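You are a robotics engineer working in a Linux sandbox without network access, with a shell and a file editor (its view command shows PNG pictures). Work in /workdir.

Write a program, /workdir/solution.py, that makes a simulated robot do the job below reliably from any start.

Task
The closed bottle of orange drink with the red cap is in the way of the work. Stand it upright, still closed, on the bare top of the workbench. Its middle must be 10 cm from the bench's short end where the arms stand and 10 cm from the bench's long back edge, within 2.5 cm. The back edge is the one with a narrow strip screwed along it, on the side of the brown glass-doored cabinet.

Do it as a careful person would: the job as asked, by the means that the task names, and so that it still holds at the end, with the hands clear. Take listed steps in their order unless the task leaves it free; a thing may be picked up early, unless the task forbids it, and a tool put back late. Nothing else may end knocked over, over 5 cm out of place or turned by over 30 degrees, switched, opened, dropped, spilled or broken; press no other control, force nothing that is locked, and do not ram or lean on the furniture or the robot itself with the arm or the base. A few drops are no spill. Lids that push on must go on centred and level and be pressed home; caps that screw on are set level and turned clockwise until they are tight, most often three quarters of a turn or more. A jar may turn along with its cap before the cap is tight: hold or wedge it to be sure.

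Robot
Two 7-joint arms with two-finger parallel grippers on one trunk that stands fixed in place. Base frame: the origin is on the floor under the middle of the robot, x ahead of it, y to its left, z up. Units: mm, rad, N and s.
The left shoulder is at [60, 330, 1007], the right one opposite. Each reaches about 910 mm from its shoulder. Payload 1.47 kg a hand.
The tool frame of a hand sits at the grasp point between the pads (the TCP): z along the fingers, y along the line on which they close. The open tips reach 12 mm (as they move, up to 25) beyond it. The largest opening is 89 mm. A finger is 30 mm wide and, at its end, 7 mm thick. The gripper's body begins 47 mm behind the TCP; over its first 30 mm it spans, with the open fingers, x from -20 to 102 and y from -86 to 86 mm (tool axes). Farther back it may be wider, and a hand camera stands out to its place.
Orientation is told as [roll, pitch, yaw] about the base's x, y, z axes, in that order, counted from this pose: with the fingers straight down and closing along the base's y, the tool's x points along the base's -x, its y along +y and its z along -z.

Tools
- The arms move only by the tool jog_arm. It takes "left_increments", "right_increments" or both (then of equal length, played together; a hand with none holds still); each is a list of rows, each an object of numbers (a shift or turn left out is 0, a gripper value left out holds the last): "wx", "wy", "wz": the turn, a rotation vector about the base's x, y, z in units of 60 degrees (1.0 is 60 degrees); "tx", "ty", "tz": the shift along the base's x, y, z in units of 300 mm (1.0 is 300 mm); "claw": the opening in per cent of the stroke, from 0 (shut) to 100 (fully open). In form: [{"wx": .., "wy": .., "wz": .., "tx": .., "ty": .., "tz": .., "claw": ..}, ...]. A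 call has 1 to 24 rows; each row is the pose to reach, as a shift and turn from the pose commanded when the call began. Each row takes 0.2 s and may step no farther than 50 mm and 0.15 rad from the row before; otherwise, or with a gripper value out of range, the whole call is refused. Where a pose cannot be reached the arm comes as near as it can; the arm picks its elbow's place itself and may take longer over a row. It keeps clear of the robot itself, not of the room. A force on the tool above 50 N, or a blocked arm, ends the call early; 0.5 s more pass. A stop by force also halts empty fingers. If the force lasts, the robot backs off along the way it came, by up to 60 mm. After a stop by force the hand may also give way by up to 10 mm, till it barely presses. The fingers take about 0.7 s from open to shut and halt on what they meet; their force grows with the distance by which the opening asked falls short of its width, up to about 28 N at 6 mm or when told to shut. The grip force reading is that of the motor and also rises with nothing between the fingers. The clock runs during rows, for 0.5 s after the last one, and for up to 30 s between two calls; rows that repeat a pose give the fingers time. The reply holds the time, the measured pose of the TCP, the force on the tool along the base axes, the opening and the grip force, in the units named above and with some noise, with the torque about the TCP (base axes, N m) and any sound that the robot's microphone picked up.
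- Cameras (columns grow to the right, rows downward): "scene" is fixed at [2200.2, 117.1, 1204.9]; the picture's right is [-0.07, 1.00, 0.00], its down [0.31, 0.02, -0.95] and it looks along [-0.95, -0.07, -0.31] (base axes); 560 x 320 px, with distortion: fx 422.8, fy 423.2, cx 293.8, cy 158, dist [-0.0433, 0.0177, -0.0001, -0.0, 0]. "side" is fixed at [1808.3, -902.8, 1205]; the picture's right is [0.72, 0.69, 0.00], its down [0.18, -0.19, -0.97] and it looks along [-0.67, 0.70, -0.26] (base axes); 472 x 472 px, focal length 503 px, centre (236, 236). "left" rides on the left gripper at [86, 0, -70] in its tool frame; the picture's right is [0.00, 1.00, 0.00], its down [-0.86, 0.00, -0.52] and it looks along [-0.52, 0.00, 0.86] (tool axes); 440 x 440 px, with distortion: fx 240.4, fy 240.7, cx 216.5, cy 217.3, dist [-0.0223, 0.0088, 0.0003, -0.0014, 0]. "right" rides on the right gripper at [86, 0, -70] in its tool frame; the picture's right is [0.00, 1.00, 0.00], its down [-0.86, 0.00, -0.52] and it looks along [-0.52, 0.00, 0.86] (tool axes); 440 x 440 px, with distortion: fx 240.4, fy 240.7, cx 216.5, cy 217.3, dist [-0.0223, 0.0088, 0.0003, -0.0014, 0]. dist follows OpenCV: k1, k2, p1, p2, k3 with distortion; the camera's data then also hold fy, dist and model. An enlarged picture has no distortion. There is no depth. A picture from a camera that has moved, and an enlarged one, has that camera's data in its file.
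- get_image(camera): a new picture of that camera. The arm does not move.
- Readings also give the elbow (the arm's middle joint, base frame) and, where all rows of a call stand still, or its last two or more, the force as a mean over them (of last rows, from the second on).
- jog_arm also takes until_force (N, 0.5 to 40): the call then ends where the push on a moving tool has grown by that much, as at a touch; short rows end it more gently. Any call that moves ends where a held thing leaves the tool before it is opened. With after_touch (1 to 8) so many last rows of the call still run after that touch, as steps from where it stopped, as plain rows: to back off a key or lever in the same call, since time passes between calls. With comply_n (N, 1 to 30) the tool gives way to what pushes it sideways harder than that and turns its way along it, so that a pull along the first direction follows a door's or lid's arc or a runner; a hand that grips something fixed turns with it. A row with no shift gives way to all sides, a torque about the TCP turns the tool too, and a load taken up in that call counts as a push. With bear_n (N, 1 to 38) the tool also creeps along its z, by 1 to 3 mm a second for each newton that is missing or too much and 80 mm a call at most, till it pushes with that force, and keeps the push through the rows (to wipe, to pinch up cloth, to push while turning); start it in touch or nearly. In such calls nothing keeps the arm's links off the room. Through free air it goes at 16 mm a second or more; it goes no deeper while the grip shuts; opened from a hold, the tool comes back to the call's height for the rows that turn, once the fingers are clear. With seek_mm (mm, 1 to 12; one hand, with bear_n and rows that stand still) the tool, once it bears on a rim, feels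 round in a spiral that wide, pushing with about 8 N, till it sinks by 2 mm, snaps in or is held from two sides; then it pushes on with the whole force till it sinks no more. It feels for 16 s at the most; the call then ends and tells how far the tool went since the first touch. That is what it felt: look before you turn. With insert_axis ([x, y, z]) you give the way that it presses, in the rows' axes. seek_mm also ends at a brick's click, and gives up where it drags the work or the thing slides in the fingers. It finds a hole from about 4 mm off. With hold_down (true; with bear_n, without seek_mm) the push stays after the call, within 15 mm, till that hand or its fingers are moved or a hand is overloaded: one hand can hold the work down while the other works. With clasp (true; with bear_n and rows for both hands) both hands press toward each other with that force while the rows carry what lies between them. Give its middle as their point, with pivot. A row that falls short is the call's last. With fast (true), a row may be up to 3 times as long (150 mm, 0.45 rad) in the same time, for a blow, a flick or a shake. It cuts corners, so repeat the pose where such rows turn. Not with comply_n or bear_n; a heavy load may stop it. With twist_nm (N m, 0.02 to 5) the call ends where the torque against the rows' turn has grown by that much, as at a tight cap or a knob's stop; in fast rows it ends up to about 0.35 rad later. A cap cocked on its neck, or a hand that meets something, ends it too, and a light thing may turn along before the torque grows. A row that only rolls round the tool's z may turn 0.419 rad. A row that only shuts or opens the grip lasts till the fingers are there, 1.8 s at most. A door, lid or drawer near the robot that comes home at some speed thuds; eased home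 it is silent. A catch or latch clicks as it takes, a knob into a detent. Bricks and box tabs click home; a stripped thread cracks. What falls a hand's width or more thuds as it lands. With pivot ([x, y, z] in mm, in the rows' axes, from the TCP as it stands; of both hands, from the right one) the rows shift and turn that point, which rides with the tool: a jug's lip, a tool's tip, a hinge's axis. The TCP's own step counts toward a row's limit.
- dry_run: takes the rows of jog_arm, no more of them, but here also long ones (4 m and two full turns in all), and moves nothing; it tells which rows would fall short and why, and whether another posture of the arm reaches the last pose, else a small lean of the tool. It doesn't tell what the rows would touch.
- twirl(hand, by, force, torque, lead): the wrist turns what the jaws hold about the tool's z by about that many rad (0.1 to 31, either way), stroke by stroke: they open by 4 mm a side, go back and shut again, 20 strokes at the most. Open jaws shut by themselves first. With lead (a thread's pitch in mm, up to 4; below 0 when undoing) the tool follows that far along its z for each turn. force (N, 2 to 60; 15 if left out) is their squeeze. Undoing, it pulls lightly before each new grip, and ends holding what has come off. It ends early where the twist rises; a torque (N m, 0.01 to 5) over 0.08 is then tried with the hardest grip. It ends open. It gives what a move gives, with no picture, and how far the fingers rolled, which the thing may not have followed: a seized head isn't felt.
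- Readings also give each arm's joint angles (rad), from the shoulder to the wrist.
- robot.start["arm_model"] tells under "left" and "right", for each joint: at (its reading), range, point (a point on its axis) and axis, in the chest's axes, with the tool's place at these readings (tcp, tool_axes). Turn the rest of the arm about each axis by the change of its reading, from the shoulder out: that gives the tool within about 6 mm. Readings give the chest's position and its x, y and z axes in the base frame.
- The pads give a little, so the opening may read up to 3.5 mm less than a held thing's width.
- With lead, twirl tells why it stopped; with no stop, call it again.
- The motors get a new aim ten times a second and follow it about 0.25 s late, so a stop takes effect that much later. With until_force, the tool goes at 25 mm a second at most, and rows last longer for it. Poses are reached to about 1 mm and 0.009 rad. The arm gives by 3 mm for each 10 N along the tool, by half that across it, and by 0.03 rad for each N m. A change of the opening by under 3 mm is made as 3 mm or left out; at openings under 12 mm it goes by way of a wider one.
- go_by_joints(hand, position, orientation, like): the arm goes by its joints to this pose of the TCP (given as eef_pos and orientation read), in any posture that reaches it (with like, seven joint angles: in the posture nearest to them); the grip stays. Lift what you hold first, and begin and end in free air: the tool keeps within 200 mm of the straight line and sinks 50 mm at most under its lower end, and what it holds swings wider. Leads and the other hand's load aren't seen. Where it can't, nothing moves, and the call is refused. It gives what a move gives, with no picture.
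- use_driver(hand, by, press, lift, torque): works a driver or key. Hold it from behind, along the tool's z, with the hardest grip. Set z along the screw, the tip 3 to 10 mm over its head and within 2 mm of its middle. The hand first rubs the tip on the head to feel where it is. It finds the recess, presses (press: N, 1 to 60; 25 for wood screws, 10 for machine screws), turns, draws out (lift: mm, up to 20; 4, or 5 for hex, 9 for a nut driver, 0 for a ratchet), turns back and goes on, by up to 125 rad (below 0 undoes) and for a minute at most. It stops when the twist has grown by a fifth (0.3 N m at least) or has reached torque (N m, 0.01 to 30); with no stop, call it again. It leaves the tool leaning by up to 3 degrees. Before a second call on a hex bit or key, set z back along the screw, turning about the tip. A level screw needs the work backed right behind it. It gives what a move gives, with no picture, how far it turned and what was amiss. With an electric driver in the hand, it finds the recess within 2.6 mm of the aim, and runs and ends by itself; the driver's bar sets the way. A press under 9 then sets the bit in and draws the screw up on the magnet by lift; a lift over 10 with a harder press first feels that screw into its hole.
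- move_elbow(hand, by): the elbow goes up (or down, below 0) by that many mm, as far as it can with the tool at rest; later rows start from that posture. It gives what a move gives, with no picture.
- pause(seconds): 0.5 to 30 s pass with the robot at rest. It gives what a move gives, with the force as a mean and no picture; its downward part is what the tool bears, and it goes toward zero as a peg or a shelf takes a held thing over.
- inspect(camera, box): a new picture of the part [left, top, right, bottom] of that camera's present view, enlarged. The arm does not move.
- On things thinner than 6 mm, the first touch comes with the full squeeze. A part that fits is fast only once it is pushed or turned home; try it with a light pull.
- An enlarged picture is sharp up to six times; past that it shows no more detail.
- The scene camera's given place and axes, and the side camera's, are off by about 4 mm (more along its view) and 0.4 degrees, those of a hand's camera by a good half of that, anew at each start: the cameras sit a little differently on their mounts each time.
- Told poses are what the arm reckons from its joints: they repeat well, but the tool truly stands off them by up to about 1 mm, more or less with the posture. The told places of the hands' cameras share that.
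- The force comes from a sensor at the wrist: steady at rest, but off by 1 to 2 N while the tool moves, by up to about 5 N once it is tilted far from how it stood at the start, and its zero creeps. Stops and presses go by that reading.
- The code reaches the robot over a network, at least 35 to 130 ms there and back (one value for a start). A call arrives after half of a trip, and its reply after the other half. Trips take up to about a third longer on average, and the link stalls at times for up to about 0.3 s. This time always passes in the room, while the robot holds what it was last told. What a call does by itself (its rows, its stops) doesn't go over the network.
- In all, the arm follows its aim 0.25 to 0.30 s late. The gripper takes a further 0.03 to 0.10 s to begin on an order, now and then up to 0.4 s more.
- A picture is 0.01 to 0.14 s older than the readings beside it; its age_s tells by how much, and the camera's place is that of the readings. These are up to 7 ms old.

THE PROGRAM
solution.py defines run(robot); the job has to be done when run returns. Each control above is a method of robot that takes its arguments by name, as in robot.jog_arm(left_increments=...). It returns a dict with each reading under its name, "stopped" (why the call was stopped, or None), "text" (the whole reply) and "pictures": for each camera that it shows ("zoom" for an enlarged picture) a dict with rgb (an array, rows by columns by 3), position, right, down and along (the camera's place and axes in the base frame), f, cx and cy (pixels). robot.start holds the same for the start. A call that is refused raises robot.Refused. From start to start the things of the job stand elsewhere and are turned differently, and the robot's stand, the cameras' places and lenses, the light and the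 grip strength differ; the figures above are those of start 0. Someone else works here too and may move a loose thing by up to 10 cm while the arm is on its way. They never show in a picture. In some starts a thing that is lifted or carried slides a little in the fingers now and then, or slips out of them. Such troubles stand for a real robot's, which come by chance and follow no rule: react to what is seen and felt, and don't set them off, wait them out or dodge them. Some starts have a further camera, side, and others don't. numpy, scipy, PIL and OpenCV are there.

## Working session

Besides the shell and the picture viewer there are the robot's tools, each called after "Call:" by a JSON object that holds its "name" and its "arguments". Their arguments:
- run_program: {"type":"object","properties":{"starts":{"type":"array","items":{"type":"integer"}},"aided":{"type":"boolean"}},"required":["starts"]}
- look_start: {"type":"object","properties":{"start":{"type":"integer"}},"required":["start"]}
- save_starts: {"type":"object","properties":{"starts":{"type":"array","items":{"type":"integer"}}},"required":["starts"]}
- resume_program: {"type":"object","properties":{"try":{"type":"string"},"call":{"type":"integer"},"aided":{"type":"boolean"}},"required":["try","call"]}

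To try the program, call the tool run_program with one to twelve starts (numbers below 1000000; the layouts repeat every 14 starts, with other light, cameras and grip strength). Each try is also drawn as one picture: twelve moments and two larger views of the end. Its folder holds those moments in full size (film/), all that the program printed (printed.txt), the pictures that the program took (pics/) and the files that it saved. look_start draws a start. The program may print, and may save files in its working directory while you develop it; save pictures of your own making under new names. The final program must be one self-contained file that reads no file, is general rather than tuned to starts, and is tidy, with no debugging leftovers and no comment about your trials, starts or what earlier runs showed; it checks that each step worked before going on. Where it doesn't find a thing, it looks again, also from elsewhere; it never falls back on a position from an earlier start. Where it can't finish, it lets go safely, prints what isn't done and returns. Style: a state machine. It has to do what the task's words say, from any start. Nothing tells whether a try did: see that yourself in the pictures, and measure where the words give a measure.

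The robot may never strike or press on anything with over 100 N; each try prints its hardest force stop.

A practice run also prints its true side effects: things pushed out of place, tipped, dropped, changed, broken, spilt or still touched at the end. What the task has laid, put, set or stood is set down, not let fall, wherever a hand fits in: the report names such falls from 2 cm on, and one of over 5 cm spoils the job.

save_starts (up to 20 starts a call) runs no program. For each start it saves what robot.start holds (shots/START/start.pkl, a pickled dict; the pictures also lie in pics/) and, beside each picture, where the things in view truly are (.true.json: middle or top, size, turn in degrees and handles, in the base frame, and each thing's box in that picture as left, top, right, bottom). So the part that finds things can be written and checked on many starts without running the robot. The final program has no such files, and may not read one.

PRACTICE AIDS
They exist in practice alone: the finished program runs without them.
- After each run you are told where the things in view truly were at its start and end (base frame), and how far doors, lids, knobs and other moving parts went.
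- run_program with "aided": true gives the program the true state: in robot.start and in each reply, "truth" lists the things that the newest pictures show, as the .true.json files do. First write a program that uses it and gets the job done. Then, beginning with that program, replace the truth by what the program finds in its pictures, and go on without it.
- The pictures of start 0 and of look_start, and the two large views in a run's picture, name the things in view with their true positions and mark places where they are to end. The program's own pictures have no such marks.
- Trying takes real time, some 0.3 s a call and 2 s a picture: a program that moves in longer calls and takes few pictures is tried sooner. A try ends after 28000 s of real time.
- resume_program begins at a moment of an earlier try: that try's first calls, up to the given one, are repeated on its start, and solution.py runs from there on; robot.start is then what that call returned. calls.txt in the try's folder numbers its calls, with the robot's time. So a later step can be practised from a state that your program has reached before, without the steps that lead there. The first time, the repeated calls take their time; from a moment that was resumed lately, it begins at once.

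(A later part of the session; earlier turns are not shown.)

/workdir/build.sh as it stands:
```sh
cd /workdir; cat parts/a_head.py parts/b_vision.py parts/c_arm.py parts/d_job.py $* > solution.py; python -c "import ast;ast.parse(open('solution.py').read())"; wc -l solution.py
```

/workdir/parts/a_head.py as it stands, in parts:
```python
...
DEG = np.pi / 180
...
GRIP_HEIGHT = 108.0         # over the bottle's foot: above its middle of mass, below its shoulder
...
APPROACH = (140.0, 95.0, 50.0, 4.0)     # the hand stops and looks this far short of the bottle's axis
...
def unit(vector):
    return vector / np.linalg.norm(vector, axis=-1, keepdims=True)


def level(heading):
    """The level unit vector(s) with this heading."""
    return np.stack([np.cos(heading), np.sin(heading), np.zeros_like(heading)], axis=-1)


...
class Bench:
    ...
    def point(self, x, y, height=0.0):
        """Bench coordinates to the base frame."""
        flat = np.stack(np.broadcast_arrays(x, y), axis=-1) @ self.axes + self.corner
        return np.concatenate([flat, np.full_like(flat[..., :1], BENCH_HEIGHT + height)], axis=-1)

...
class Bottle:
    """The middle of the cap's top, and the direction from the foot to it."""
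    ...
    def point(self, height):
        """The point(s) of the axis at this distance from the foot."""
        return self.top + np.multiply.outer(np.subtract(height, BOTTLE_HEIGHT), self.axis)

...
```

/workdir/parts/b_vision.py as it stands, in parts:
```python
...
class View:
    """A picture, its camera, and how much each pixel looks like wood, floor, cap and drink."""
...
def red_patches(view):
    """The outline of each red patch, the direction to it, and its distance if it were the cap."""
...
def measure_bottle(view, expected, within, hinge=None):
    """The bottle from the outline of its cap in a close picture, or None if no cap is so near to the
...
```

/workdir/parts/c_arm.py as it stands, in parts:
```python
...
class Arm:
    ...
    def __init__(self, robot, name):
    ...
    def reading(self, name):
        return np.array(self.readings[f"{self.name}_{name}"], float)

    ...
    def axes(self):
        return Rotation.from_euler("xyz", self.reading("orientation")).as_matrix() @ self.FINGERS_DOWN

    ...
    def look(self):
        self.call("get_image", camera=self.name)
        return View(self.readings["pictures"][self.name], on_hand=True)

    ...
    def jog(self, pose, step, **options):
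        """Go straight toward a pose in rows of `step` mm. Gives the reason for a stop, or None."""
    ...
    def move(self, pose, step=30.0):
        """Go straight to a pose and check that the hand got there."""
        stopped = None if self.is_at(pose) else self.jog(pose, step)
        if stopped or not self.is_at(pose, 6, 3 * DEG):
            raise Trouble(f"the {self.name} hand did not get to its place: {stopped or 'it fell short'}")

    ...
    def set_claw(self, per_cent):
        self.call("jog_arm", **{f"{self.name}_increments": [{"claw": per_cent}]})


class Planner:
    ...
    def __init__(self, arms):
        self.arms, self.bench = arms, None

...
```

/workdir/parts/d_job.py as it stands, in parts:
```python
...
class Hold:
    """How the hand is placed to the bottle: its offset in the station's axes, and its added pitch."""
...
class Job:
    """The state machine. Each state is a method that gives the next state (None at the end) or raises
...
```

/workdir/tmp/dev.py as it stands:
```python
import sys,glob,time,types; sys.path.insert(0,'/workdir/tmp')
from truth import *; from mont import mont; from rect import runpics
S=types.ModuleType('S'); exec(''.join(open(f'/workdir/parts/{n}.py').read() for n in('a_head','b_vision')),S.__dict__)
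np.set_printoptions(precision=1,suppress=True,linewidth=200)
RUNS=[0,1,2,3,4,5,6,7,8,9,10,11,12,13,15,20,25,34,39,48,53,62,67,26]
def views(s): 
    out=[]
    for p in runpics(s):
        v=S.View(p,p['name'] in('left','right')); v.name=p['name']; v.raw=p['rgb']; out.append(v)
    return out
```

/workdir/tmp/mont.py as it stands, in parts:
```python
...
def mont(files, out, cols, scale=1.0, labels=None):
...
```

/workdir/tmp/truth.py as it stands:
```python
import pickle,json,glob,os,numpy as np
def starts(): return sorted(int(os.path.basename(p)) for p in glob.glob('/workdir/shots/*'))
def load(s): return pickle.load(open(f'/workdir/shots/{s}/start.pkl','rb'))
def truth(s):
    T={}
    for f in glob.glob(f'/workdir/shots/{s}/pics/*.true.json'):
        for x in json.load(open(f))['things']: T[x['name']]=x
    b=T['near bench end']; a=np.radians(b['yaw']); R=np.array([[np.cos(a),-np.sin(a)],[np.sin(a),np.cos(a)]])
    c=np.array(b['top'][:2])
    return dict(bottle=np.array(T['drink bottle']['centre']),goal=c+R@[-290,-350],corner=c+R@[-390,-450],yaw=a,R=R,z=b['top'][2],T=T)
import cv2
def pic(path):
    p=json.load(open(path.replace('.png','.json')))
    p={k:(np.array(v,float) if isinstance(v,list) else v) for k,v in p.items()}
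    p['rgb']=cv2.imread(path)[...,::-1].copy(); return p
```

```bash
cd /workdir && grep -v "^    *[0-9]" runs/011_start0/printed.txt | head -70; echo; cut -c1-130 runs/011_start11/printed.txt | head -120; ls runs/011_start11/pics/*.png | tail -14
```

```text
state: survey
state: find_corner
state: find_bottle
state: plan
state: approach
      cap (array([881.3, -80.7, 825.8]), np.float64(0.0))
      cap (array([877.8, -80.2, 831.7]), np.float64(0.0))
      cap (array([877.6, -80.1, 831.7]), np.float64(0.0))
      cap (array([877. , -80.3, 831.3]), np.float64(0.0))
state: grasp
      cap (array([876.2, -80.2, 831.9]), np.float64(0.0))
      cap (array([878.1, -78.5, 832.4]), np.float64(0.0))
state: carry
      cap (array([877.4, -79.3, 839.2]), np.float64(8.7))
the bottle has slid in the fingers
      cap (array([876.4, -77.8, 851. ]), np.float64(1.2))
the bottle has slid in the fingers
      cap (array([878.1, -78.4, 851.8]), np.float64(0.1))
      cap (array([794. , -58.3, 840.7]), np.float64(9.4))
the bottle has slid in the fingers
      cap (array([817.8, -64.7, 850.3]), np.float64(13.7))
the bottle has slid in the fingers
      cap (array([798.1, -59.6, 852. ]), np.float64(0.4))
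      cap (array([715.4, -40.8, 845.2]), np.float64(0.6))
the bottle has slid in the fingers
      cap (array([716.1, -39.6, 851.2]), np.float64(0.1))
      cap (array([635.1, -18.3, 852.5]), np.float64(0.0))
      cap (array([553.3,   0.4, 852.2]), np.float64(0.4))
      cap (array([472.7,  19.6, 852.1]), np.float64(0.1))
      cap (array([391.3,  39.3, 852. ]), np.float64(0.1))
state: set_down
      cap (array([391.1,  39.4, 852. ]), np.float64(0.3))
      cap (array([390.7,  39.9, 814.3]), np.float64(0.8))
state: release
state: verify
      cap (array([361.8,  55.5, 808.2]), np.float64(0.8))
state: plan
state: approach
      cap (array([369.2,  58.1, 805. ]), np.float64(0.8))
      cap (array([366.4,  55.3, 812.2]), np.float64(0.8))
      cap (array([365.6,  54.9, 812.1]), np.float64(0.8))
      cap (array([365.7,  54.8, 811.9]), np.float64(0.8))
state: grasp
      cap (array([364.9,  54.6, 812.2]), np.float64(0.8))
      cap (array([366.1,  53.2, 812.2]), np.float64(0.8))
state: carry
      cap (array([367. ,  52.5, 851.3]), np.float64(0.6))
      cap (array([375.5,  46.5, 852.3]), np.float64(0.7))
      cap (array([383.9,  42.1, 851.7]), np.float64(0.2))
      cap (array([392.4,  37.1, 851.7]), np.float64(0.2))
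state: set_down
      cap (array([392.4,  37.1, 851.7]), np.float64(0.2))
      cap (array([393.3,  37.5, 812. ]), np.float64(0.1))
state: release
state: verify
      cap (array([397.6,  41.3, 805.9]), np.float64(0.1))
done: the bottle stands 102 mm from the back edge and 106 mm from the near end

state: survey
      1.0 jog_a l [ 448.  289. 1081.] [180.  90.] open 88.9 F [0.  0.  0.1] q [ 1.5 -0.7 -1.   2.  -0.6  1.6 -2.5] 
      3.0 go_by l [ 428.  269. 1107.] [-117.   91.] open 88.9 F [ 0.2  0.1 -0.1] q [ 1.3 -0.6 -0.8  2.  -0.5  1.6 -1.4] 
      5.1 go_by l [ 409.  246. 1123.] [-53.  87.] open 88.9 F [0.3 0.1 0.1] q [ 1.2 -0.6 -0.6  2.  -0.4  1.6 -0.3] 
      7.2 go_by l [ 390.  220. 1130.] [10. 85.] open 88.9 F [0.2 0.  0. ] q [ 1.  -0.6 -0.5  2.  -0.3  1.6  0.8] 
      9.5 jog_a l [ 470.  220. 1130.] [10. 40.] open 88.9 F [0.6 1.4 0.2] q [ 0.8 -0.7 -0.3  2.5 -1.   0.9  1.2] 
     10.4 jog_a r [ 396. -548. 1080.] [180.  90.] open 88.9 F [ 0.3  0.1 -0.5] q [-1.2 -0.3  0.5  2.   0.1  1.4  2.4] 
     12.4 go_by r [ 431. -378. 1106.] [-95.  89.] open 88.9 F [-0.4  0.   0.2] q [-0.7 -0.4  0.5  2.   0.2  1.5  1.4] 
     14.4 go_by r [ 390. -220. 1130.] [-10.  85.] open 88.9 F [0.  0.7 0.1] q [-0.3 -0.5  0.4  2.   0.2  1.5  0.3] 
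     16.7 jog_a r [ 470. -220. 1131.] [-10.  40.] open 88.9 F [-0.3  0.6  0.4] q [-0.3 -0.9  0.6  2.5  0.1  0.5  0.4] 
state: find_corner
     19.8 go_by r [ 350. -330. 1130.] [-0. 75.] open 88.9 F [0.  0.2 0. ] q [-0.3 -0.9  0.2  2.3  0.2  1.4 -0.2] 
     22.3 go_by l [ 730.  363. 1020.] [35. 65.] open 88.9 F [0.2 0.8 0.3] q [ 0.2  0.4 -0.2  1.5 -0.2  0.9  0.7] 
     24.6 go_by l [ 762.  239. 1010.] [53. 45.] open 88.9 F [-0.4  1.3  0.6] q [ 0.6  0.7 -0.3  1.2 -0.6  1.1  1.5] 
state: find_bottle
state: plan
     27.6 go_by l [ 561. -174. 1027.] [ 8. 15.] open 88.9 F [0.4 2.3 0.3] q [ 1.4  0.6 -0.5  1.5 -1.3  0.9  2. ] 
state: approach
      cap (array([ 706.6, -152.6,  822.7]), np.float64(0.0))
     29.7 jog_a l [ 568. -172.  874.] [ 8. 15.] open 88.9 F [0.1 2.1 0.9] q [ 1.4  0.9 -0.5  1.5 -1.4  0.9  2.3] 
      cap (array([ 702.4, -154.6,  830.3]), np.float64(0.0))
     30.8 jog_a l [ 608. -168.  868.] [ 8. 15.] open 88.9 F [0.7 2.2 1.3] q [ 1.3  1.  -0.5  1.4 -1.4  0.8  2.3] 
      cap (array([ 702.1, -154.5,  830.5]), np.float64(0.0))
     32.1 jog_a l [ 653. -161.  856.] [ 8. 15.] open 88.9 F [0.6 2.6 0.3] q [ 1.2  1.1 -0.5  1.3 -1.4  0.8  2.2] 
      cap (array([ 700.8, -154.7,  831. ]), np.float64(0.0))
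     33.2 jog_a l [ 696. -156.  844.] [ 8. 15.] open 88.9 F [0.  2.  0.4] q [ 1.1  1.2 -0.5  1.1 -1.3  0.7  2.1] 
state: grasp
      cap (array([ 699.9, -154.6,  831.7]), np.float64(0.0))
     34.7 jog_a l [ 697. -156.  846.] [ 8. 15.] open 49.0 F [-0.5  2.7  2.8] q [ 1.1  1.2 -0.5  1.1 -1.3  0.7  2.1] 
      cap (array([ 700.8, -155.5,  831.4]), np.float64(0.0))
state: carry
     36.0 jog_a l [ 696. -155.  865.] [ 8. 15.] open 49.0 F [ 0.5  2.1 -3.1] q [ 1.1  1.1 -0.5  1.1 -1.3  0.7  2.1] 
      cap (array([ 699.5, -155.1,  850.8]), np.float64(0.9))
     37.7 jog_a l [722. -60. 867.] [15. 15.] open 49.0 F [ 0.4  2.1 -3.1] q [ 1.1  1.  -0.5  1.3 -1.4  0.7  2.2] 
      cap (array([725.3, -59.5, 852.6]), np.float64(0.6))
     39.6 jog_a l [747.  36. 866.] [22. 15.] open 49.0 F [ 0.2  2.3 -2.8] q [ 1.   1.  -0.6  1.4 -1.4  0.7  2.3] 
      cap (array([749.8,  36.8, 851.8]), np.float64(1.2))
     41.3 jog_a l [772. 131. 866.] [30. 15.] open 49.0 F [-0.2  2.1 -3.1] q [ 0.9  1.  -0.6  1.5 -1.4  0.7  2.3] 
      cap (array([773.9, 132.1, 851.8]), np.float64(1.2))
     43.3 jog_a l [798. 230. 866.] [37. 15.] open 49.0 F [-0.5  2.2 -2.8] q [ 0.8  1.  -0.7  1.5 -1.4  0.6  2.3] 
      cap (array([799.6, 231. , 852.5]), np.float64(1.5))
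     45.1 jog_a l [823. 324. 866.] [44. 15.] open 49.0 F [-0.4  2.  -2.6] q [ 0.6  1.  -0.7  1.4 -1.3  0.6  2.2] 
      cap (array([823.5, 325.1, 852.3]), np.float64(2.3))
     46.9 jog_a l [849. 419. 866.] [52. 15.] open 49.0 F [-0.7  1.7 -2.4] q [ 0.4  1.1 -0.6  1.2 -1.2  0.6  2.1] 
      cap None
state: set_down
      cap (array([850.1, 421.4, 852.2]), np.float64(1.2))
     48.2 pause l [849. 420. 867.] [52. 15.] open 49.0 F [-0.7  2.2 -2.7] q [ 0.4  1.1 -0.6  1.2 -1.2  0.6  2.1] 
     51.3 jog_a l [849. 420. 828.] [52. 15.] open 49.0 F [-0.4  2.1 -1. ] q [ 0.4  1.2 -0.6  1.1 -1.2  0.6  2.2] stopped in row 13
     52.4 pause l [849. 420. 828.] [52. 15.] open 49.0 F [-0.7  2.1 -1.8] q [ 0.4  1.2 -0.6  1.1 -1.2  0.6  2.2] 
     53.5 jog_a l [849. 420. 828.] [52. 15.] open 49.0 F [-1.1  1.8  1.3] q [ 0.4  1.2 -0.6  1.1 -1.2  0.6  2.2] 
     54.5 pause l [849. 420. 827.] [52. 15.] open 49.0 F [-0.4  1.7  3.5] q [ 0.4  1.2 -0.6  1.1 -1.2  0.6  2.2] 
      cap (array([864.7, 439.9, 816. ]), np.float64(13.8))
the bottle has slid in the fingers
     56.6 jog_a l [838. 406. 869.] [52. 29.] open 49.0 F [-0.5  1.5 -2.9] q [ 0.3  1.  -0.5  1.2 -1.   0.6  1.8] 
      cap (array([836.2, 404.4, 854.9]), np.float64(15.1))
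the bottle has slid in the fingers
     58.8 jog_a l [850. 423. 866.] [52. 14.] open 49.0 F [-0.9  2.1 -2.5] q [ 0.4  1.2 -0.7  1.2 -1.2  0.6  2.1] 
      cap None
     60.0 pause l [850. 423. 866.] [52. 14.] open 49.0 F [-0.8  2.1 -2.6] q [ 0.4  1.2 -0.7  1.2 -1.2  0.6  2.1] 
     63.1 jog_a l [850. 422. 828.] [52. 14.] open 49.0 F [-0.8  2.  -1.2] q [ 0.4  1.2 -0.7  1.1 -1.2  0.6  2.2] stopped in row 13
     64.1 pause l [850. 422. 828.] [52. 14.] open 49.0 F [-0.7  1.9 -2.2] q [ 0.4  1.2 -0.7  1.1 -1.2  0.6  2.2] 
     65.2 jog_a l [850. 422. 828.] [52. 13.] open 49.0 F [-0.6  2.  -0.4] q [ 0.4  1.2 -0.7  1.1 -1.2  0.6  2.2] 
     66.2 pause l [850. 422. 828.] [52. 13.] open 49.0 F [-0.5  2.3  0.9] q [ 0.4  1.2 -0.7  1.1 -1.2  0.6  2.2] 
      cap (array([850.4, 423.1, 814.3]), np.float64(0.3))
state: release
     67.6 jog_a l [850. 422. 827.] [52. 13.] open 88.6 F [-0.6  2.   1.4] q [ 0.4  1.2 -0.7  1.1 -1.2  0.6  2.2] 
     69.6 jog_a l [766. 316. 859.] [52. 13.] open 88.6 F [-0.8  2.5  1.2] q [ 0.8  1.  -0.7  1.5 -1.2  0.8  2.3] 
     72.2 jog_a l [ 766.  315. 1027.] [52. 13.] open 88.6 F [-0.8  2.   1.4] q [ 0.8  0.7 -0.7  1.6 -1.2  0.8  2. ] 
state: verify
      cap (array([860.5, 437.5, 799.5]), np.float64(0.3))
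state: plan
trouble: no arm can take the bottle toward its place
state: recover
     73.9 jog_a l [ 766.  315. 1027.] [52. 13.] open 88.6 F [-0.8  1.9  1.4] q [ 0.8  0.7 -0.7  1.6 -1.2  0.8  2. ] 
state: find_bottle
state: plan
     75.9 go_by l [ 767.  318. 1027.] [52. 15.] open 88.6 F [-0.6  1.9  0.9] q [ 0.7  0.6 -0.5  1.6 -1.3  0.9  2. ] 
state: approach
      cap (array([860.8, 437.6, 799.5]), np.float64(0.0))
     78.3 jog_a l [776. 327. 851.] [52. 15.] open 88.6 F [-0.6  2.   1.4] q [ 0.6  0.9 -0.5  1.5 -1.3  0.8  2.3] 
      cap (array([856.5, 429.7, 818.3]), np.float64(0.0))
     79.4 jog_a l [797. 355. 856.] [52. 15.] open 88.6 F [-0.8  2.   1.3] q [ 0.6  1.  -0.5  1.4 -1.3  0.8  2.3] 
      cap (array([856.5, 430. , 812.6]), np.float64(0.0))
     80.7 jog_a l [826. 390. 838.] [52. 15.] open 88.6 F [-0.8  2.2  1.2] q [ 0.5  1.1 -0.5  1.3 -1.3  0.7  2.2] 
      cap (array([855.9, 428.9, 813.3]), np.float64(0.0))
     81.9 jog_a l [854. 426. 827.] [52. 15.] open 88.6 F [-0.8  1.9  1.3] q [ 0.3  1.2 -0.5  1.1 -1.3  0.7  2.2] 
state: grasp
      cap (array([855.5, 428.3, 813.6]), np.float64(0.0))
     83.8 jog_a l [853. 426. 828.] [52. 15.] open 49.0 F [-0.9  1.3  3.6] q [ 0.3  1.2 -0.5  1.1 -1.3  0.7  2.2] 
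      cap None
state: carry
     85.7 jog_a l [854. 427. 867.] [52. 15.] open 49.0 F [-0.7  1.9 -2.6] q [ 0.3  1.1 -0.5  1.1 -1.3  0.7  2.1] 
      cap (array([856.6, 429.5, 852.1]), np.float64(0.8))
     86.8 jog_a l [852. 424. 867.] [52. 15.] open 49.0 F [-0.7  2.  -2.7] q [ 0.4  1.1 -0.5  1.2 -1.3  0.7  2.1] 
      cap None
      cap None
     88.7 jog_a l [850. 419. 867.] [52. 15.] open 49.0 F [-0.7  1.9 -2.6] q [ 0.4  1.1 -0.5  1.2 -1.3  0.7  2.2] 
      cap None
state: set_down
      cap None
     90.0 pause l [850. 419. 867.] [52. 15.] open 49.0 F [-0.7  1.9 -2.5] q [ 0.4  1.1 -0.5  1.2 -1.3  0.7  2.2] 
     93.1 jog_a l [849. 421. 828.] [52. 15.] open 49.0 F [-0.4  2.2 -1.2] q [ 0.4  1.2 -0.5  1.1 -1.3  0.7  2.2] stopped in row 12
     94.2 pause l [849. 421. 828.] [52. 15.] open 49.0 F [-0.6  2.1 -1.8] q [ 0.4  1.2 -0.5  1.1 -1.3  0.7  2.2] 
     95.2 jog_a l [849. 420. 828.] [52. 15.] open 49.0 F [-1.7  2.   0.7] q [ 0.4  1.2 -0.5  1.1 -1.3  0.7  2.2] 
     96.3 pause l [849. 420. 828.] [52. 15.] open 49.0 F [-1.6  2.1  3.2] q [ 0.4  1.2 -0.5  1.1 -1.3  0.7  2.2] 
      cap (array([851.7, 422.6, 813.9]), np.float64(0.5))
state: release
     98.5 jog_a l [849. 420. 828.] [52. 15.] open 88.6 F [-0.8  2.1  1.2] q [ 0.4  1.2 -0.5  1.1 -1.3  0.7  2.2] 
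    100.5 jog_a l [767. 318. 862.] [52. 15.] open 88.6 F [-0.8  2.2  1. ] q [ 0.7  0.9 -0.5  1.5 -1.3  0.8  2.3] 
    102.3 jog_a l [ 768.  316. 1027.] [52. 15.] open 88.6 F [-1.   2.1  1.3] q [ 0.7  0.6 -0.6  1.6 -1.3  0.9  2. ] 
state: verify
      cap (array([855.3, 431.9, 798.5]), np.float64(0.5))
trouble: the bottle stands -15 mm over the bench's top
state: recover
    103.3 jog_a l [ 768.  316. 1027.] [52. 15.] open 88.6 F [-0.8  2.1  1.3] q [ 0.7  0.6 -0.6  1.6 -1.3  0.9  2. ] 
state: find_bottle
state: plan
    105.2 go_by l [ 761.  312. 1027.] [52. 15.] open 88.6 F [-0.8  2.1  1.3] q [ 0.7  0.6 -0.6  1.6 -1.3  0.9  2. ] 
state: approach
runs/011_start11/pics/145_side.png
runs/011_start11/pics/147_left.png
runs/011_start11/pics/149_left.png
runs/011_start11/pics/151_left.png
runs/011_start11/pics/154_left.png
runs/011_start11/pics/156_left.png
runs/011_start11/pics/158_left.png
runs/011_start11/pics/160_left.png
runs/011_start11/pics/161_left.png
runs/011_start11/pics/162_left.png
runs/011_start11/pics/163_left.png
runs/011_start11/pics/164_left.png
runs/011_start11/pics/171_left.png
runs/011_start11/pics/176_left.png
```

```bash
cd /workdir && python - <<'EOF'
import sys,glob; sys.path.insert(0,'tmp')
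from dev import *
f=sorted(glob.glob('runs/011_start11/pics/*_left.png'))[-12:]
ims=[]
for x in f:
    p=pic(x); v=S.View(p,True); im=p['rgb'][...,::-1].copy()
    for o,_,d in S.red_patches(v): im[o[:,1],o[:,0]]=(255,255,0)
    ims.append(im)
mont(ims,'tmp/m.png',4,1,[x.split('/')[-1] for x in f])
EOF
```

```text
(no output)
```

View /workdir/tmp/m.png

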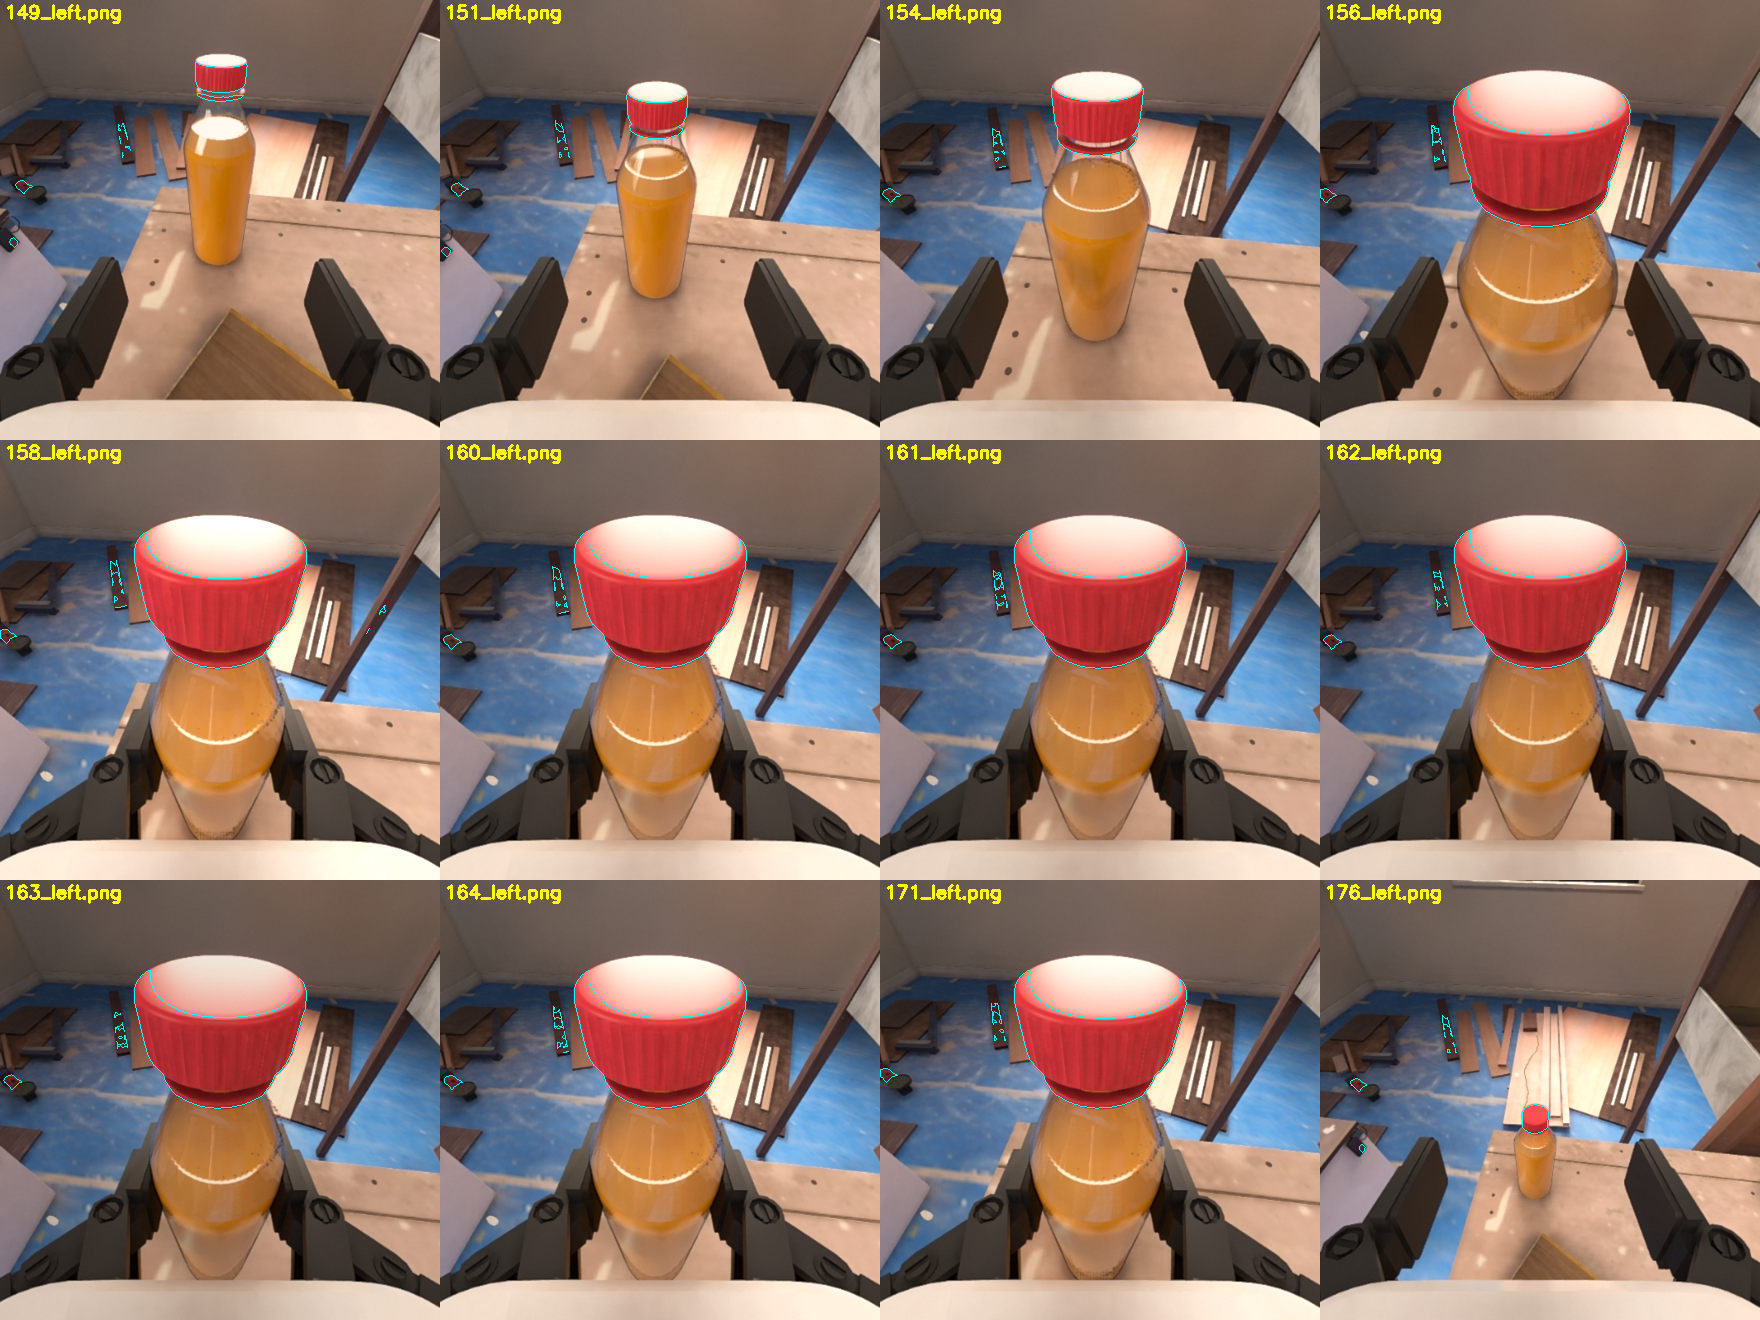

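```bash
cd /workdir && cut -c1-150 runs/011_start0/printed.txt | sed -n 14,85p; python - <<'EOF'
import sys,glob; sys.path.insert(0,'tmp')
from dev import *
f=sorted(glob.glob('runs/011_start0/pics/*_right.png'))[7:27]
ims=[]
for x in f:
    p=pic(x); v=S.View(p,True); im=p['rgb'][...,::-1].copy()
    for o,_,d in S.red_patches(v): im[o[:,1],o[:,0]]=(255,255,0)
    ims.append(im)
mont(ims,'tmp/m.png',5,0.8,[x.split('/')[-1] for x in f])
EOF
```

```text
     23.3 go_by l [ 312.   26. 1020.] [16. 65.] open 88.8 F [ 0.1 -0.1  0.1] q [ 1.  -0.4  0.1  2.3 -0.5  1.1  1.6] 
     25.6 go_by l [ 421.   45. 1042.] [-3. 85.] open 88.8 F [-0.4  0.2  0. ] q [ 0.8 -0.1 -0.1  2.  -0.1  1.2  0.7] 
state: find_bottle
state: plan
     27.8 go_by l [ 350.  331. 1130.] [-0. 75.] open 88.8 F [ 0.2  0.  -0.1] q [ 0.7 -0.9 -0.3  2.3 -0.4  1.5  0.4] 
     30.2 go_by r [ 584. -276. 1195.] [-33.  33.] open 88.8 F [ 1.1 -0.1 -1. ] q [ 0.6 -0.2 -0.1  2.  -1.1  1.1  1.2] 
     32.8 go_by r [ 742.  -47. 1027.] [-13.  15.] open 88.8 F [ 1.7  1.  -0.6] q [ 0.5  0.5  0.   1.6 -1.8  0.8  2.1] 
state: approach
      cap (array([881.3, -80.7, 825.8]), np.float64(0.0))
     35.0 jog_a r [745. -50. 877.] [-13.  15.] open 88.8 F [ 1.6  1.2 -0.7] q [ 0.6  0.8 -0.   1.6 -2.   0.8  2.4] 
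      cap (array([877.8, -80.2, 831.7]), np.float64(0.0))
     36.1 jog_a r [785. -59. 869.] [-13.  15.] open 88.8 F [ 1.8  1.3 -0.6] q [ 0.5  0.9 -0.   1.4 -2.   0.8  2.4] 
      cap (array([877.6, -80.1, 831.7]), np.float64(0.0))
     37.2 jog_a r [829. -69. 859.] [-13.  15.] open 88.8 F [ 1.6  1.2 -0.2] q [ 0.5  1.  -0.   1.2 -2.   0.7  2.3] 
      cap (array([877. , -80.3, 831.3]), np.float64(0.0))
     39.0 jog_a r [873. -79. 845.] [-13.  15.] open 88.8 F [ 2.   1.  -0.5] q [ 0.4  1.2  0.   0.9 -1.9  0.6  2.2] 
state: grasp
      cap (array([876.2, -80.2, 831.9]), np.float64(0.0))
     40.6 jog_a r [873. -79. 844.] [-13.  15.] open 47.9 F [ 1.9  0.2 -0.7] q [ 0.4  1.2  0.   0.9 -1.9  0.6  2.2] 
      cap (array([878.1, -78.5, 832.4]), np.float64(0.0))
state: carry
     41.6 jog_a r [872. -79. 861.] [-13.  15.] open 51.5 F [ 1.6  1.  -5.1] q [ 0.4  1.2  0.   0.9 -1.9  0.6  2.1] 
      cap (array([877.4, -79.3, 839.2]), np.float64(8.7))
the bottle has slid in the fingers
     42.9 jog_a r [877. -80. 877.] [-13.  24.] open 46.8 F [ 1.8  1.2 -4.7] q [ 0.3  1.1  0.1  0.9 -1.7  0.6  1.8] 
      cap (array([876.4, -77.8, 851. ]), np.float64(1.2))
the bottle has slid in the fingers
     43.8 jog_a r [878. -80. 878.] [-13.  23.] open 46.8 F [ 1.5  1.1 -4.5] q [ 0.3  1.2  0.1  0.9 -1.7  0.6  1.8] 
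      cap (array([878.1, -78.4, 851.8]), np.float64(0.1))
     46.0 jog_a r [797. -60. 878.] [-15.  22.] open 46.8 F [ 1.7  0.9 -4.6] q [ 0.4  0.9  0.   1.4 -1.8  0.7  2.1] 
      cap (array([794. , -58.3, 840.7]), np.float64(9.4))
the bottle has slid in the fingers
     47.6 jog_a r [805. -63. 889.] [-15.  32.] open 46.8 F [ 1.7  0.9 -4.6] q [ 0.3  0.9  0.1  1.3 -1.5  0.6  1.8] 
      cap (array([817.8, -64.7, 850.3]), np.float64(13.7))
the bottle has slid in the fingers
     49.7 jog_a r [794. -60. 893.] [-15.  45.] open 46.8 F [ 1.3  0.6 -4.8] q [ 0.2  0.9  0.3  1.2 -1.2  0.7  1.4] 
      cap (array([798.1, -59.6, 852. ]), np.float64(0.4))
     51.4 jog_a r [712. -40. 893.] [-18.  46.] open 46.8 F [ 1.3  0.6 -5.3] q [ 0.3  0.7  0.3  1.6 -1.2  0.8  1.7] 
      cap (array([715.4, -40.8, 845.2]), np.float64(0.6))
the bottle has slid in the fingers
     52.3 jog_a r [714. -40. 898.] [-17.  46.] open 46.8 F [ 1.1  0.3 -5.2] q [ 0.3  0.7  0.3  1.5 -1.2  0.8  1.6] 
      cap (array([716.1, -39.6, 851.2]), np.float64(0.1))
     54.8 jog_a r [633. -19. 900.] [-20.  46.] open 46.8 F [ 1.4  0.6 -4.9] q [ 0.4  0.5  0.4  1.8 -1.2  0.8  1.8] 
      cap (array([635.1, -18.3, 852.5]), np.float64(0.0))
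     56.5 jog_a r [551.  -0. 900.] [-22.  47.] open 47.3 F [ 1.6  0.4 -4.7] q [ 0.4  0.4  0.4  1.9 -1.2  0.9  2. ] 
      cap (array([553.3,   0.4, 852.2]), np.float64(0.4))
     58.1 jog_a r [471.  20. 900.] [-25.  46.] open 47.3 F [ 1.6  0.3 -4.8] q [ 0.5  0.3  0.5  2.1 -1.1  1.   2.1] 
      cap (array([472.7,  19.6, 852.1]), np.float64(0.1))
     59.8 jog_a r [389.  39. 900.] [-27.  46.] open 47.3 F [ 1.6 -0.1 -4.5] q [ 0.6  0.2  0.5  2.1 -1.   1.2  2.2] 
      cap (array([391.3,  39.3, 852. ]), np.float64(0.1))
state: set_down
      cap (array([391.1,  39.4, 852. ]), np.float64(0.3))
     61.1 pause r [389.  40. 899.] [-27.  46.] open 47.3 F [ 1.2  0.2 -4.8] q [ 0.6  0.2  0.5  2.1 -1.   1.2  2.2] 
     64.0 jog_a r [390.  40. 862.] [-27.  46.] open 47.3 F [ 1.3  0.3 -4.8] q [ 0.7  0.3  0.5  2.1 -1.1  1.1  2.3] stopped in row 12 (right hand): the
     65.1 pause r [390.  40. 862.] [-27.  46.] open 47.3 F [ 1.2  0.3 -4.8] q [ 0.7  0.3  0.5  2.1 -1.1  1.1  2.3] 
     66.1 jog_a r [389.  39. 862.] [-27.  46.] open 47.3 F [ 1.8  0.3 -2.3] q [ 0.7  0.3  0.5  2.1 -1.1  1.1  2.3] 
     67.2 pause r [389.  39. 862.] [-27.  46.] open 47.3 F [ 2.2  0.4 -1.4] q [ 0.7  0.3  0.5  2.1 -1.1  1.1  2.3] 
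      cap (array([390.7,  39.9, 814.3]), np.float64(0.8))
state: release
     68.5 jog_a r [390.  40. 861.] [-27.  46.] open 88.8 F [ 1.   0.  -1.1] q [ 0.7  0.3  0.5  2.1 -1.1  1.1  2.3] 
     70.3 jog_a r [317.  76. 944.] [-27.  46.] open 88.8 F [ 1.5  0.1 -0.9] q [ 0.8  0.2  0.6  2.  -0.9  1.3  2.2] 
     71.5 jog_a r [ 319.   76. 1028.] [-27.  46.] open 88.8 F [ 1.3  0.5 -1.2] q [ 0.7  0.1  0.6  1.9 -0.8  1.5  2.1] 
state: verify
      cap (array([361.8,  55.5, 808.2]), np.float64(0.8))
state: plan
     73.5 go_by r [ 390. -150. 1137.] [-23.  55.] open 88.8 F [ 0.9  0.  -0.9] q [ 0.7 -0.4  0.2  2.1 -0.6  1.5  1.2] 
     75.3 go_by r [ 350. -330. 1130.] [ 0. 75.] open 88.8 F [ 0.8  0.5 -0.7] q [ 0.7 -0.9 -0.3  2.3 -0.4  1.5  0.4] 
     78.0 go_by l [ 355.  171. 1095.] [30. 54.] open 88.8 F [-0.3  0.3 -0.3] q [ 1.  -0.4 -0.   2.2 -0.7  1.7  1.4] 
     79.9 go_by l [ 244.  -21. 1027.] [33. 15.] open 88.8 F [-0.4 -0.2 -0.6] q [ 1.3  0.2  0.3  2.  -1.   1.9  2.4] 
state: approach
      cap (array([369.2,  58.1, 805. ]), np.float64(0.8))
     82.1 jog_a l [252. -17. 856.] [33. 15.] open 88.8 F [-0.1  0.2 -0.8] q [ 1.4  0.5  0.2  2.1 -1.   1.7  2.7] 
```

View /workdir/tmp/m.png

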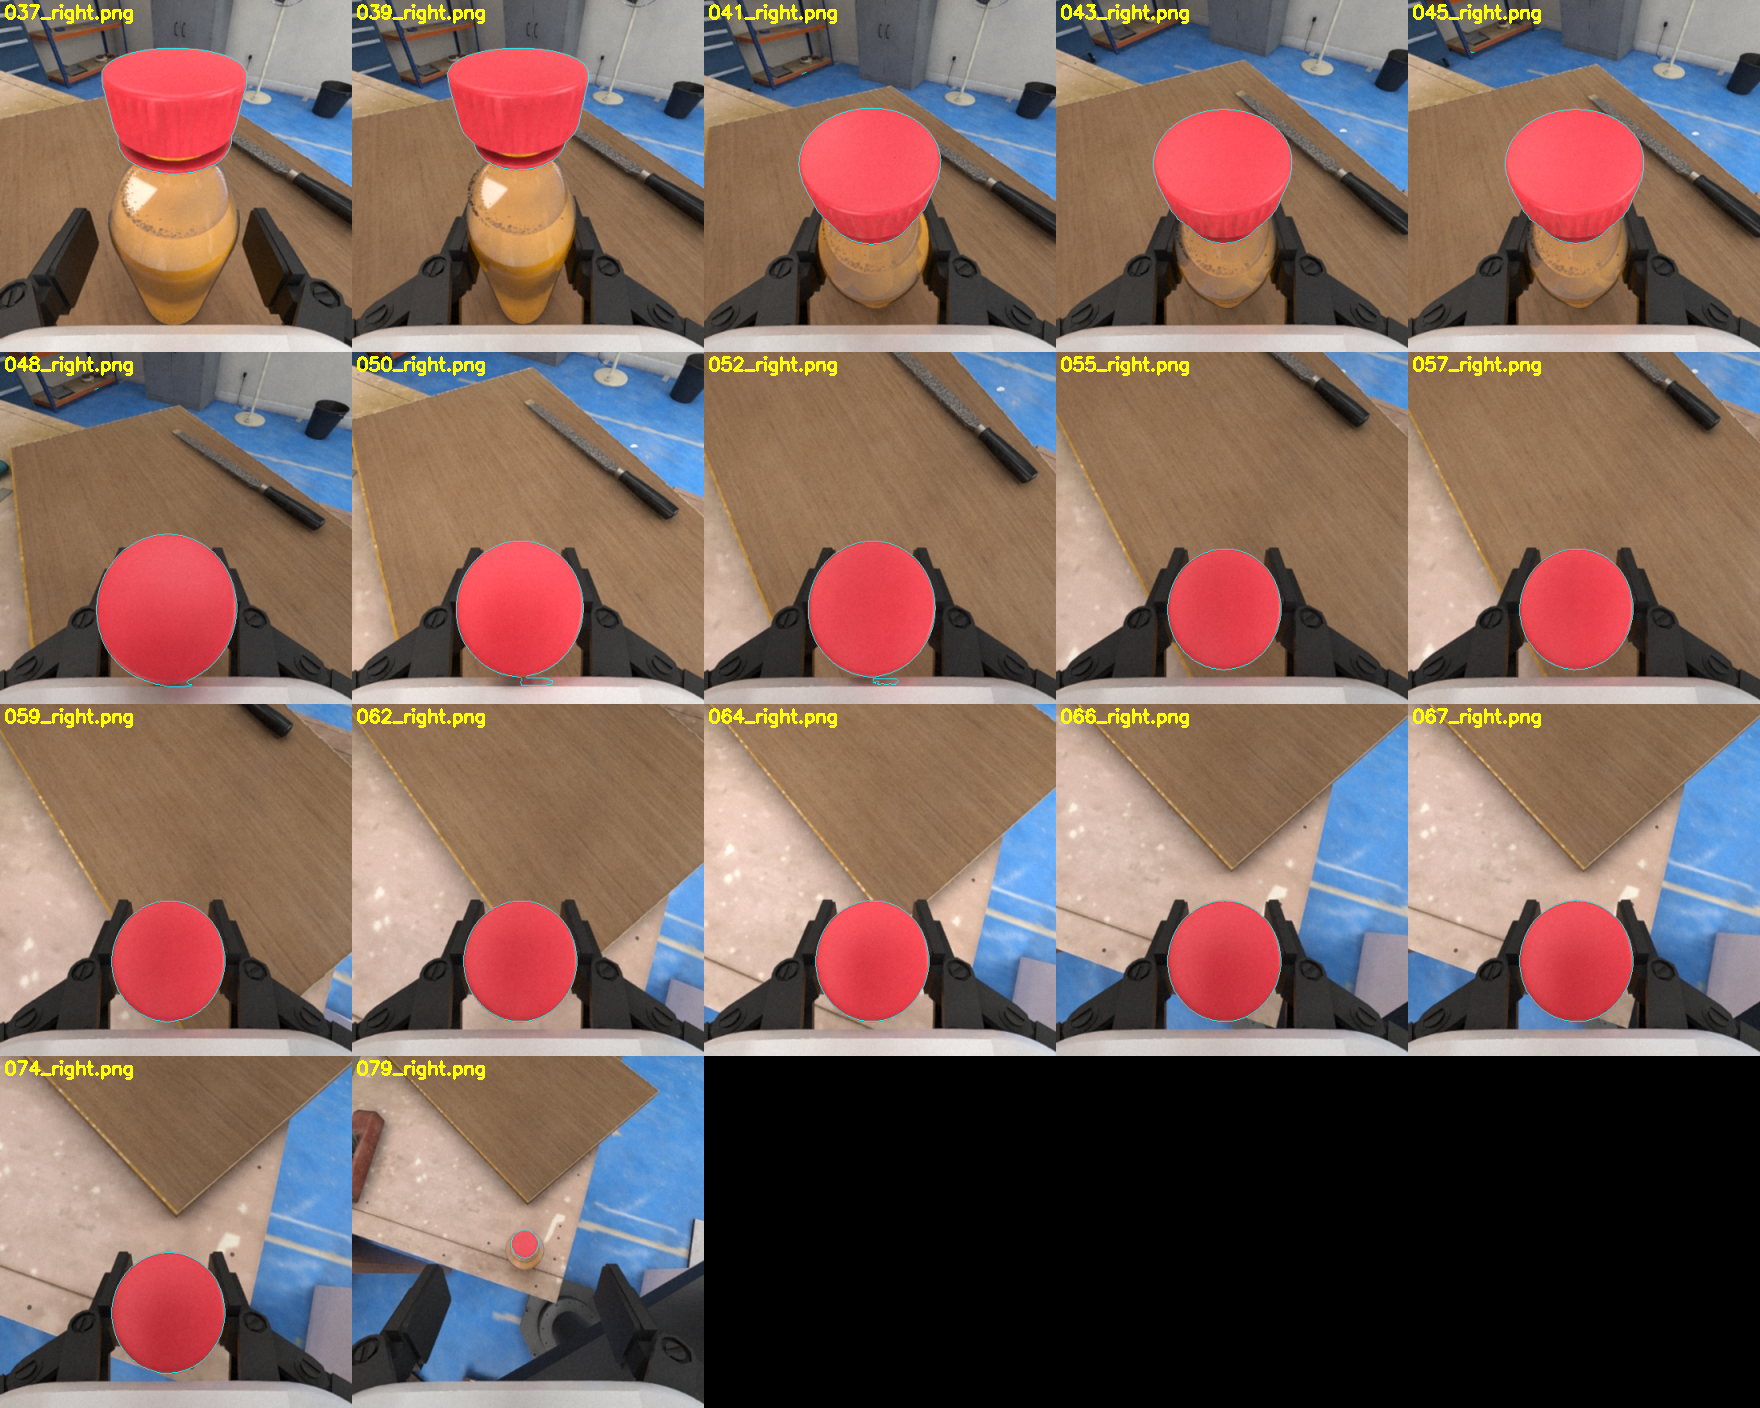

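```bash
cd /workdir && cat > tmp/exp_slide.py <<'EOF'


def run(robot):
    global GRIP_PITCH, APPROACH, GRIP_HEIGHT
    np.set_printoptions(precision=1,suppress=True,linewidth=200)
    GRIP_PITCH=PP*DEG; APPROACH=(140.,95.,50.,SS); GRIP_HEIGHT=HH; Hold.__init__.__defaults__=(GRIP_PITCH,)
    j=Job(robot); st=j.survey
    while st!=j.carry: st=st()
    arm=j.arm
    def show(tag):
        v=arm.look(); T={t['name']:t for t in arm.readings['truth']}; p=arm.pose; d=level(p[3])
        b=T.get('drink bottle'); c=T.get('bottle cap')
        if b is None: print(tag,'unseen'); return
        e=np.array(b['centre'])-p[:3]
        out=f"{tag} t={arm.readings['clock']:.1f} open {arm.reading('opening')} centre ahead {e@d:.1f} up {e[2]:.1f} tilt {b.get('tilt')}"
        if c: 
            a=unit(np.array(c['centre'])-b['centre']); out+=f" lean {np.degrees(np.arcsin(a@d)):.1f} axis at tcp {e@d-e[2]*(a@d)/a[2]:.1f}"
        m=measure_bottle(v,Bottle(p[:3]+[0,0,75]),80,arm.axes[:,1])
        if m: out+=f" | seen lean {np.degrees(np.arcsin(m.axis@d)):.1f} err {m.point(94)-b['centre']}"
        print(out)
    show('shut'); p=arm.pose; p[2]+=45; arm.move(p,20); show('lift')
    q=p.copy(); q[:2]+=110*unit((j.spot-p[:3])[:2])
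    for k in range(16):
        s=arm.jog(q if k%2==0 else p,20); show(f'leg{k} {s or ""}')
        if not arm.has_bottle: break
    p=arm.pose; p[2]-=60; arm.jog(p,4,until_force=3); show('down'); arm.set_claw(100); show('open')
EOF
mk(){ (printf "\nPP,SS,HH=$1,$2,$3\n"; cat tmp/exp_slide.py) > tmp/x.py; sh build.sh tmp/x.py; }; mk 15 4. 108.
```

```text
955 solution.py
```

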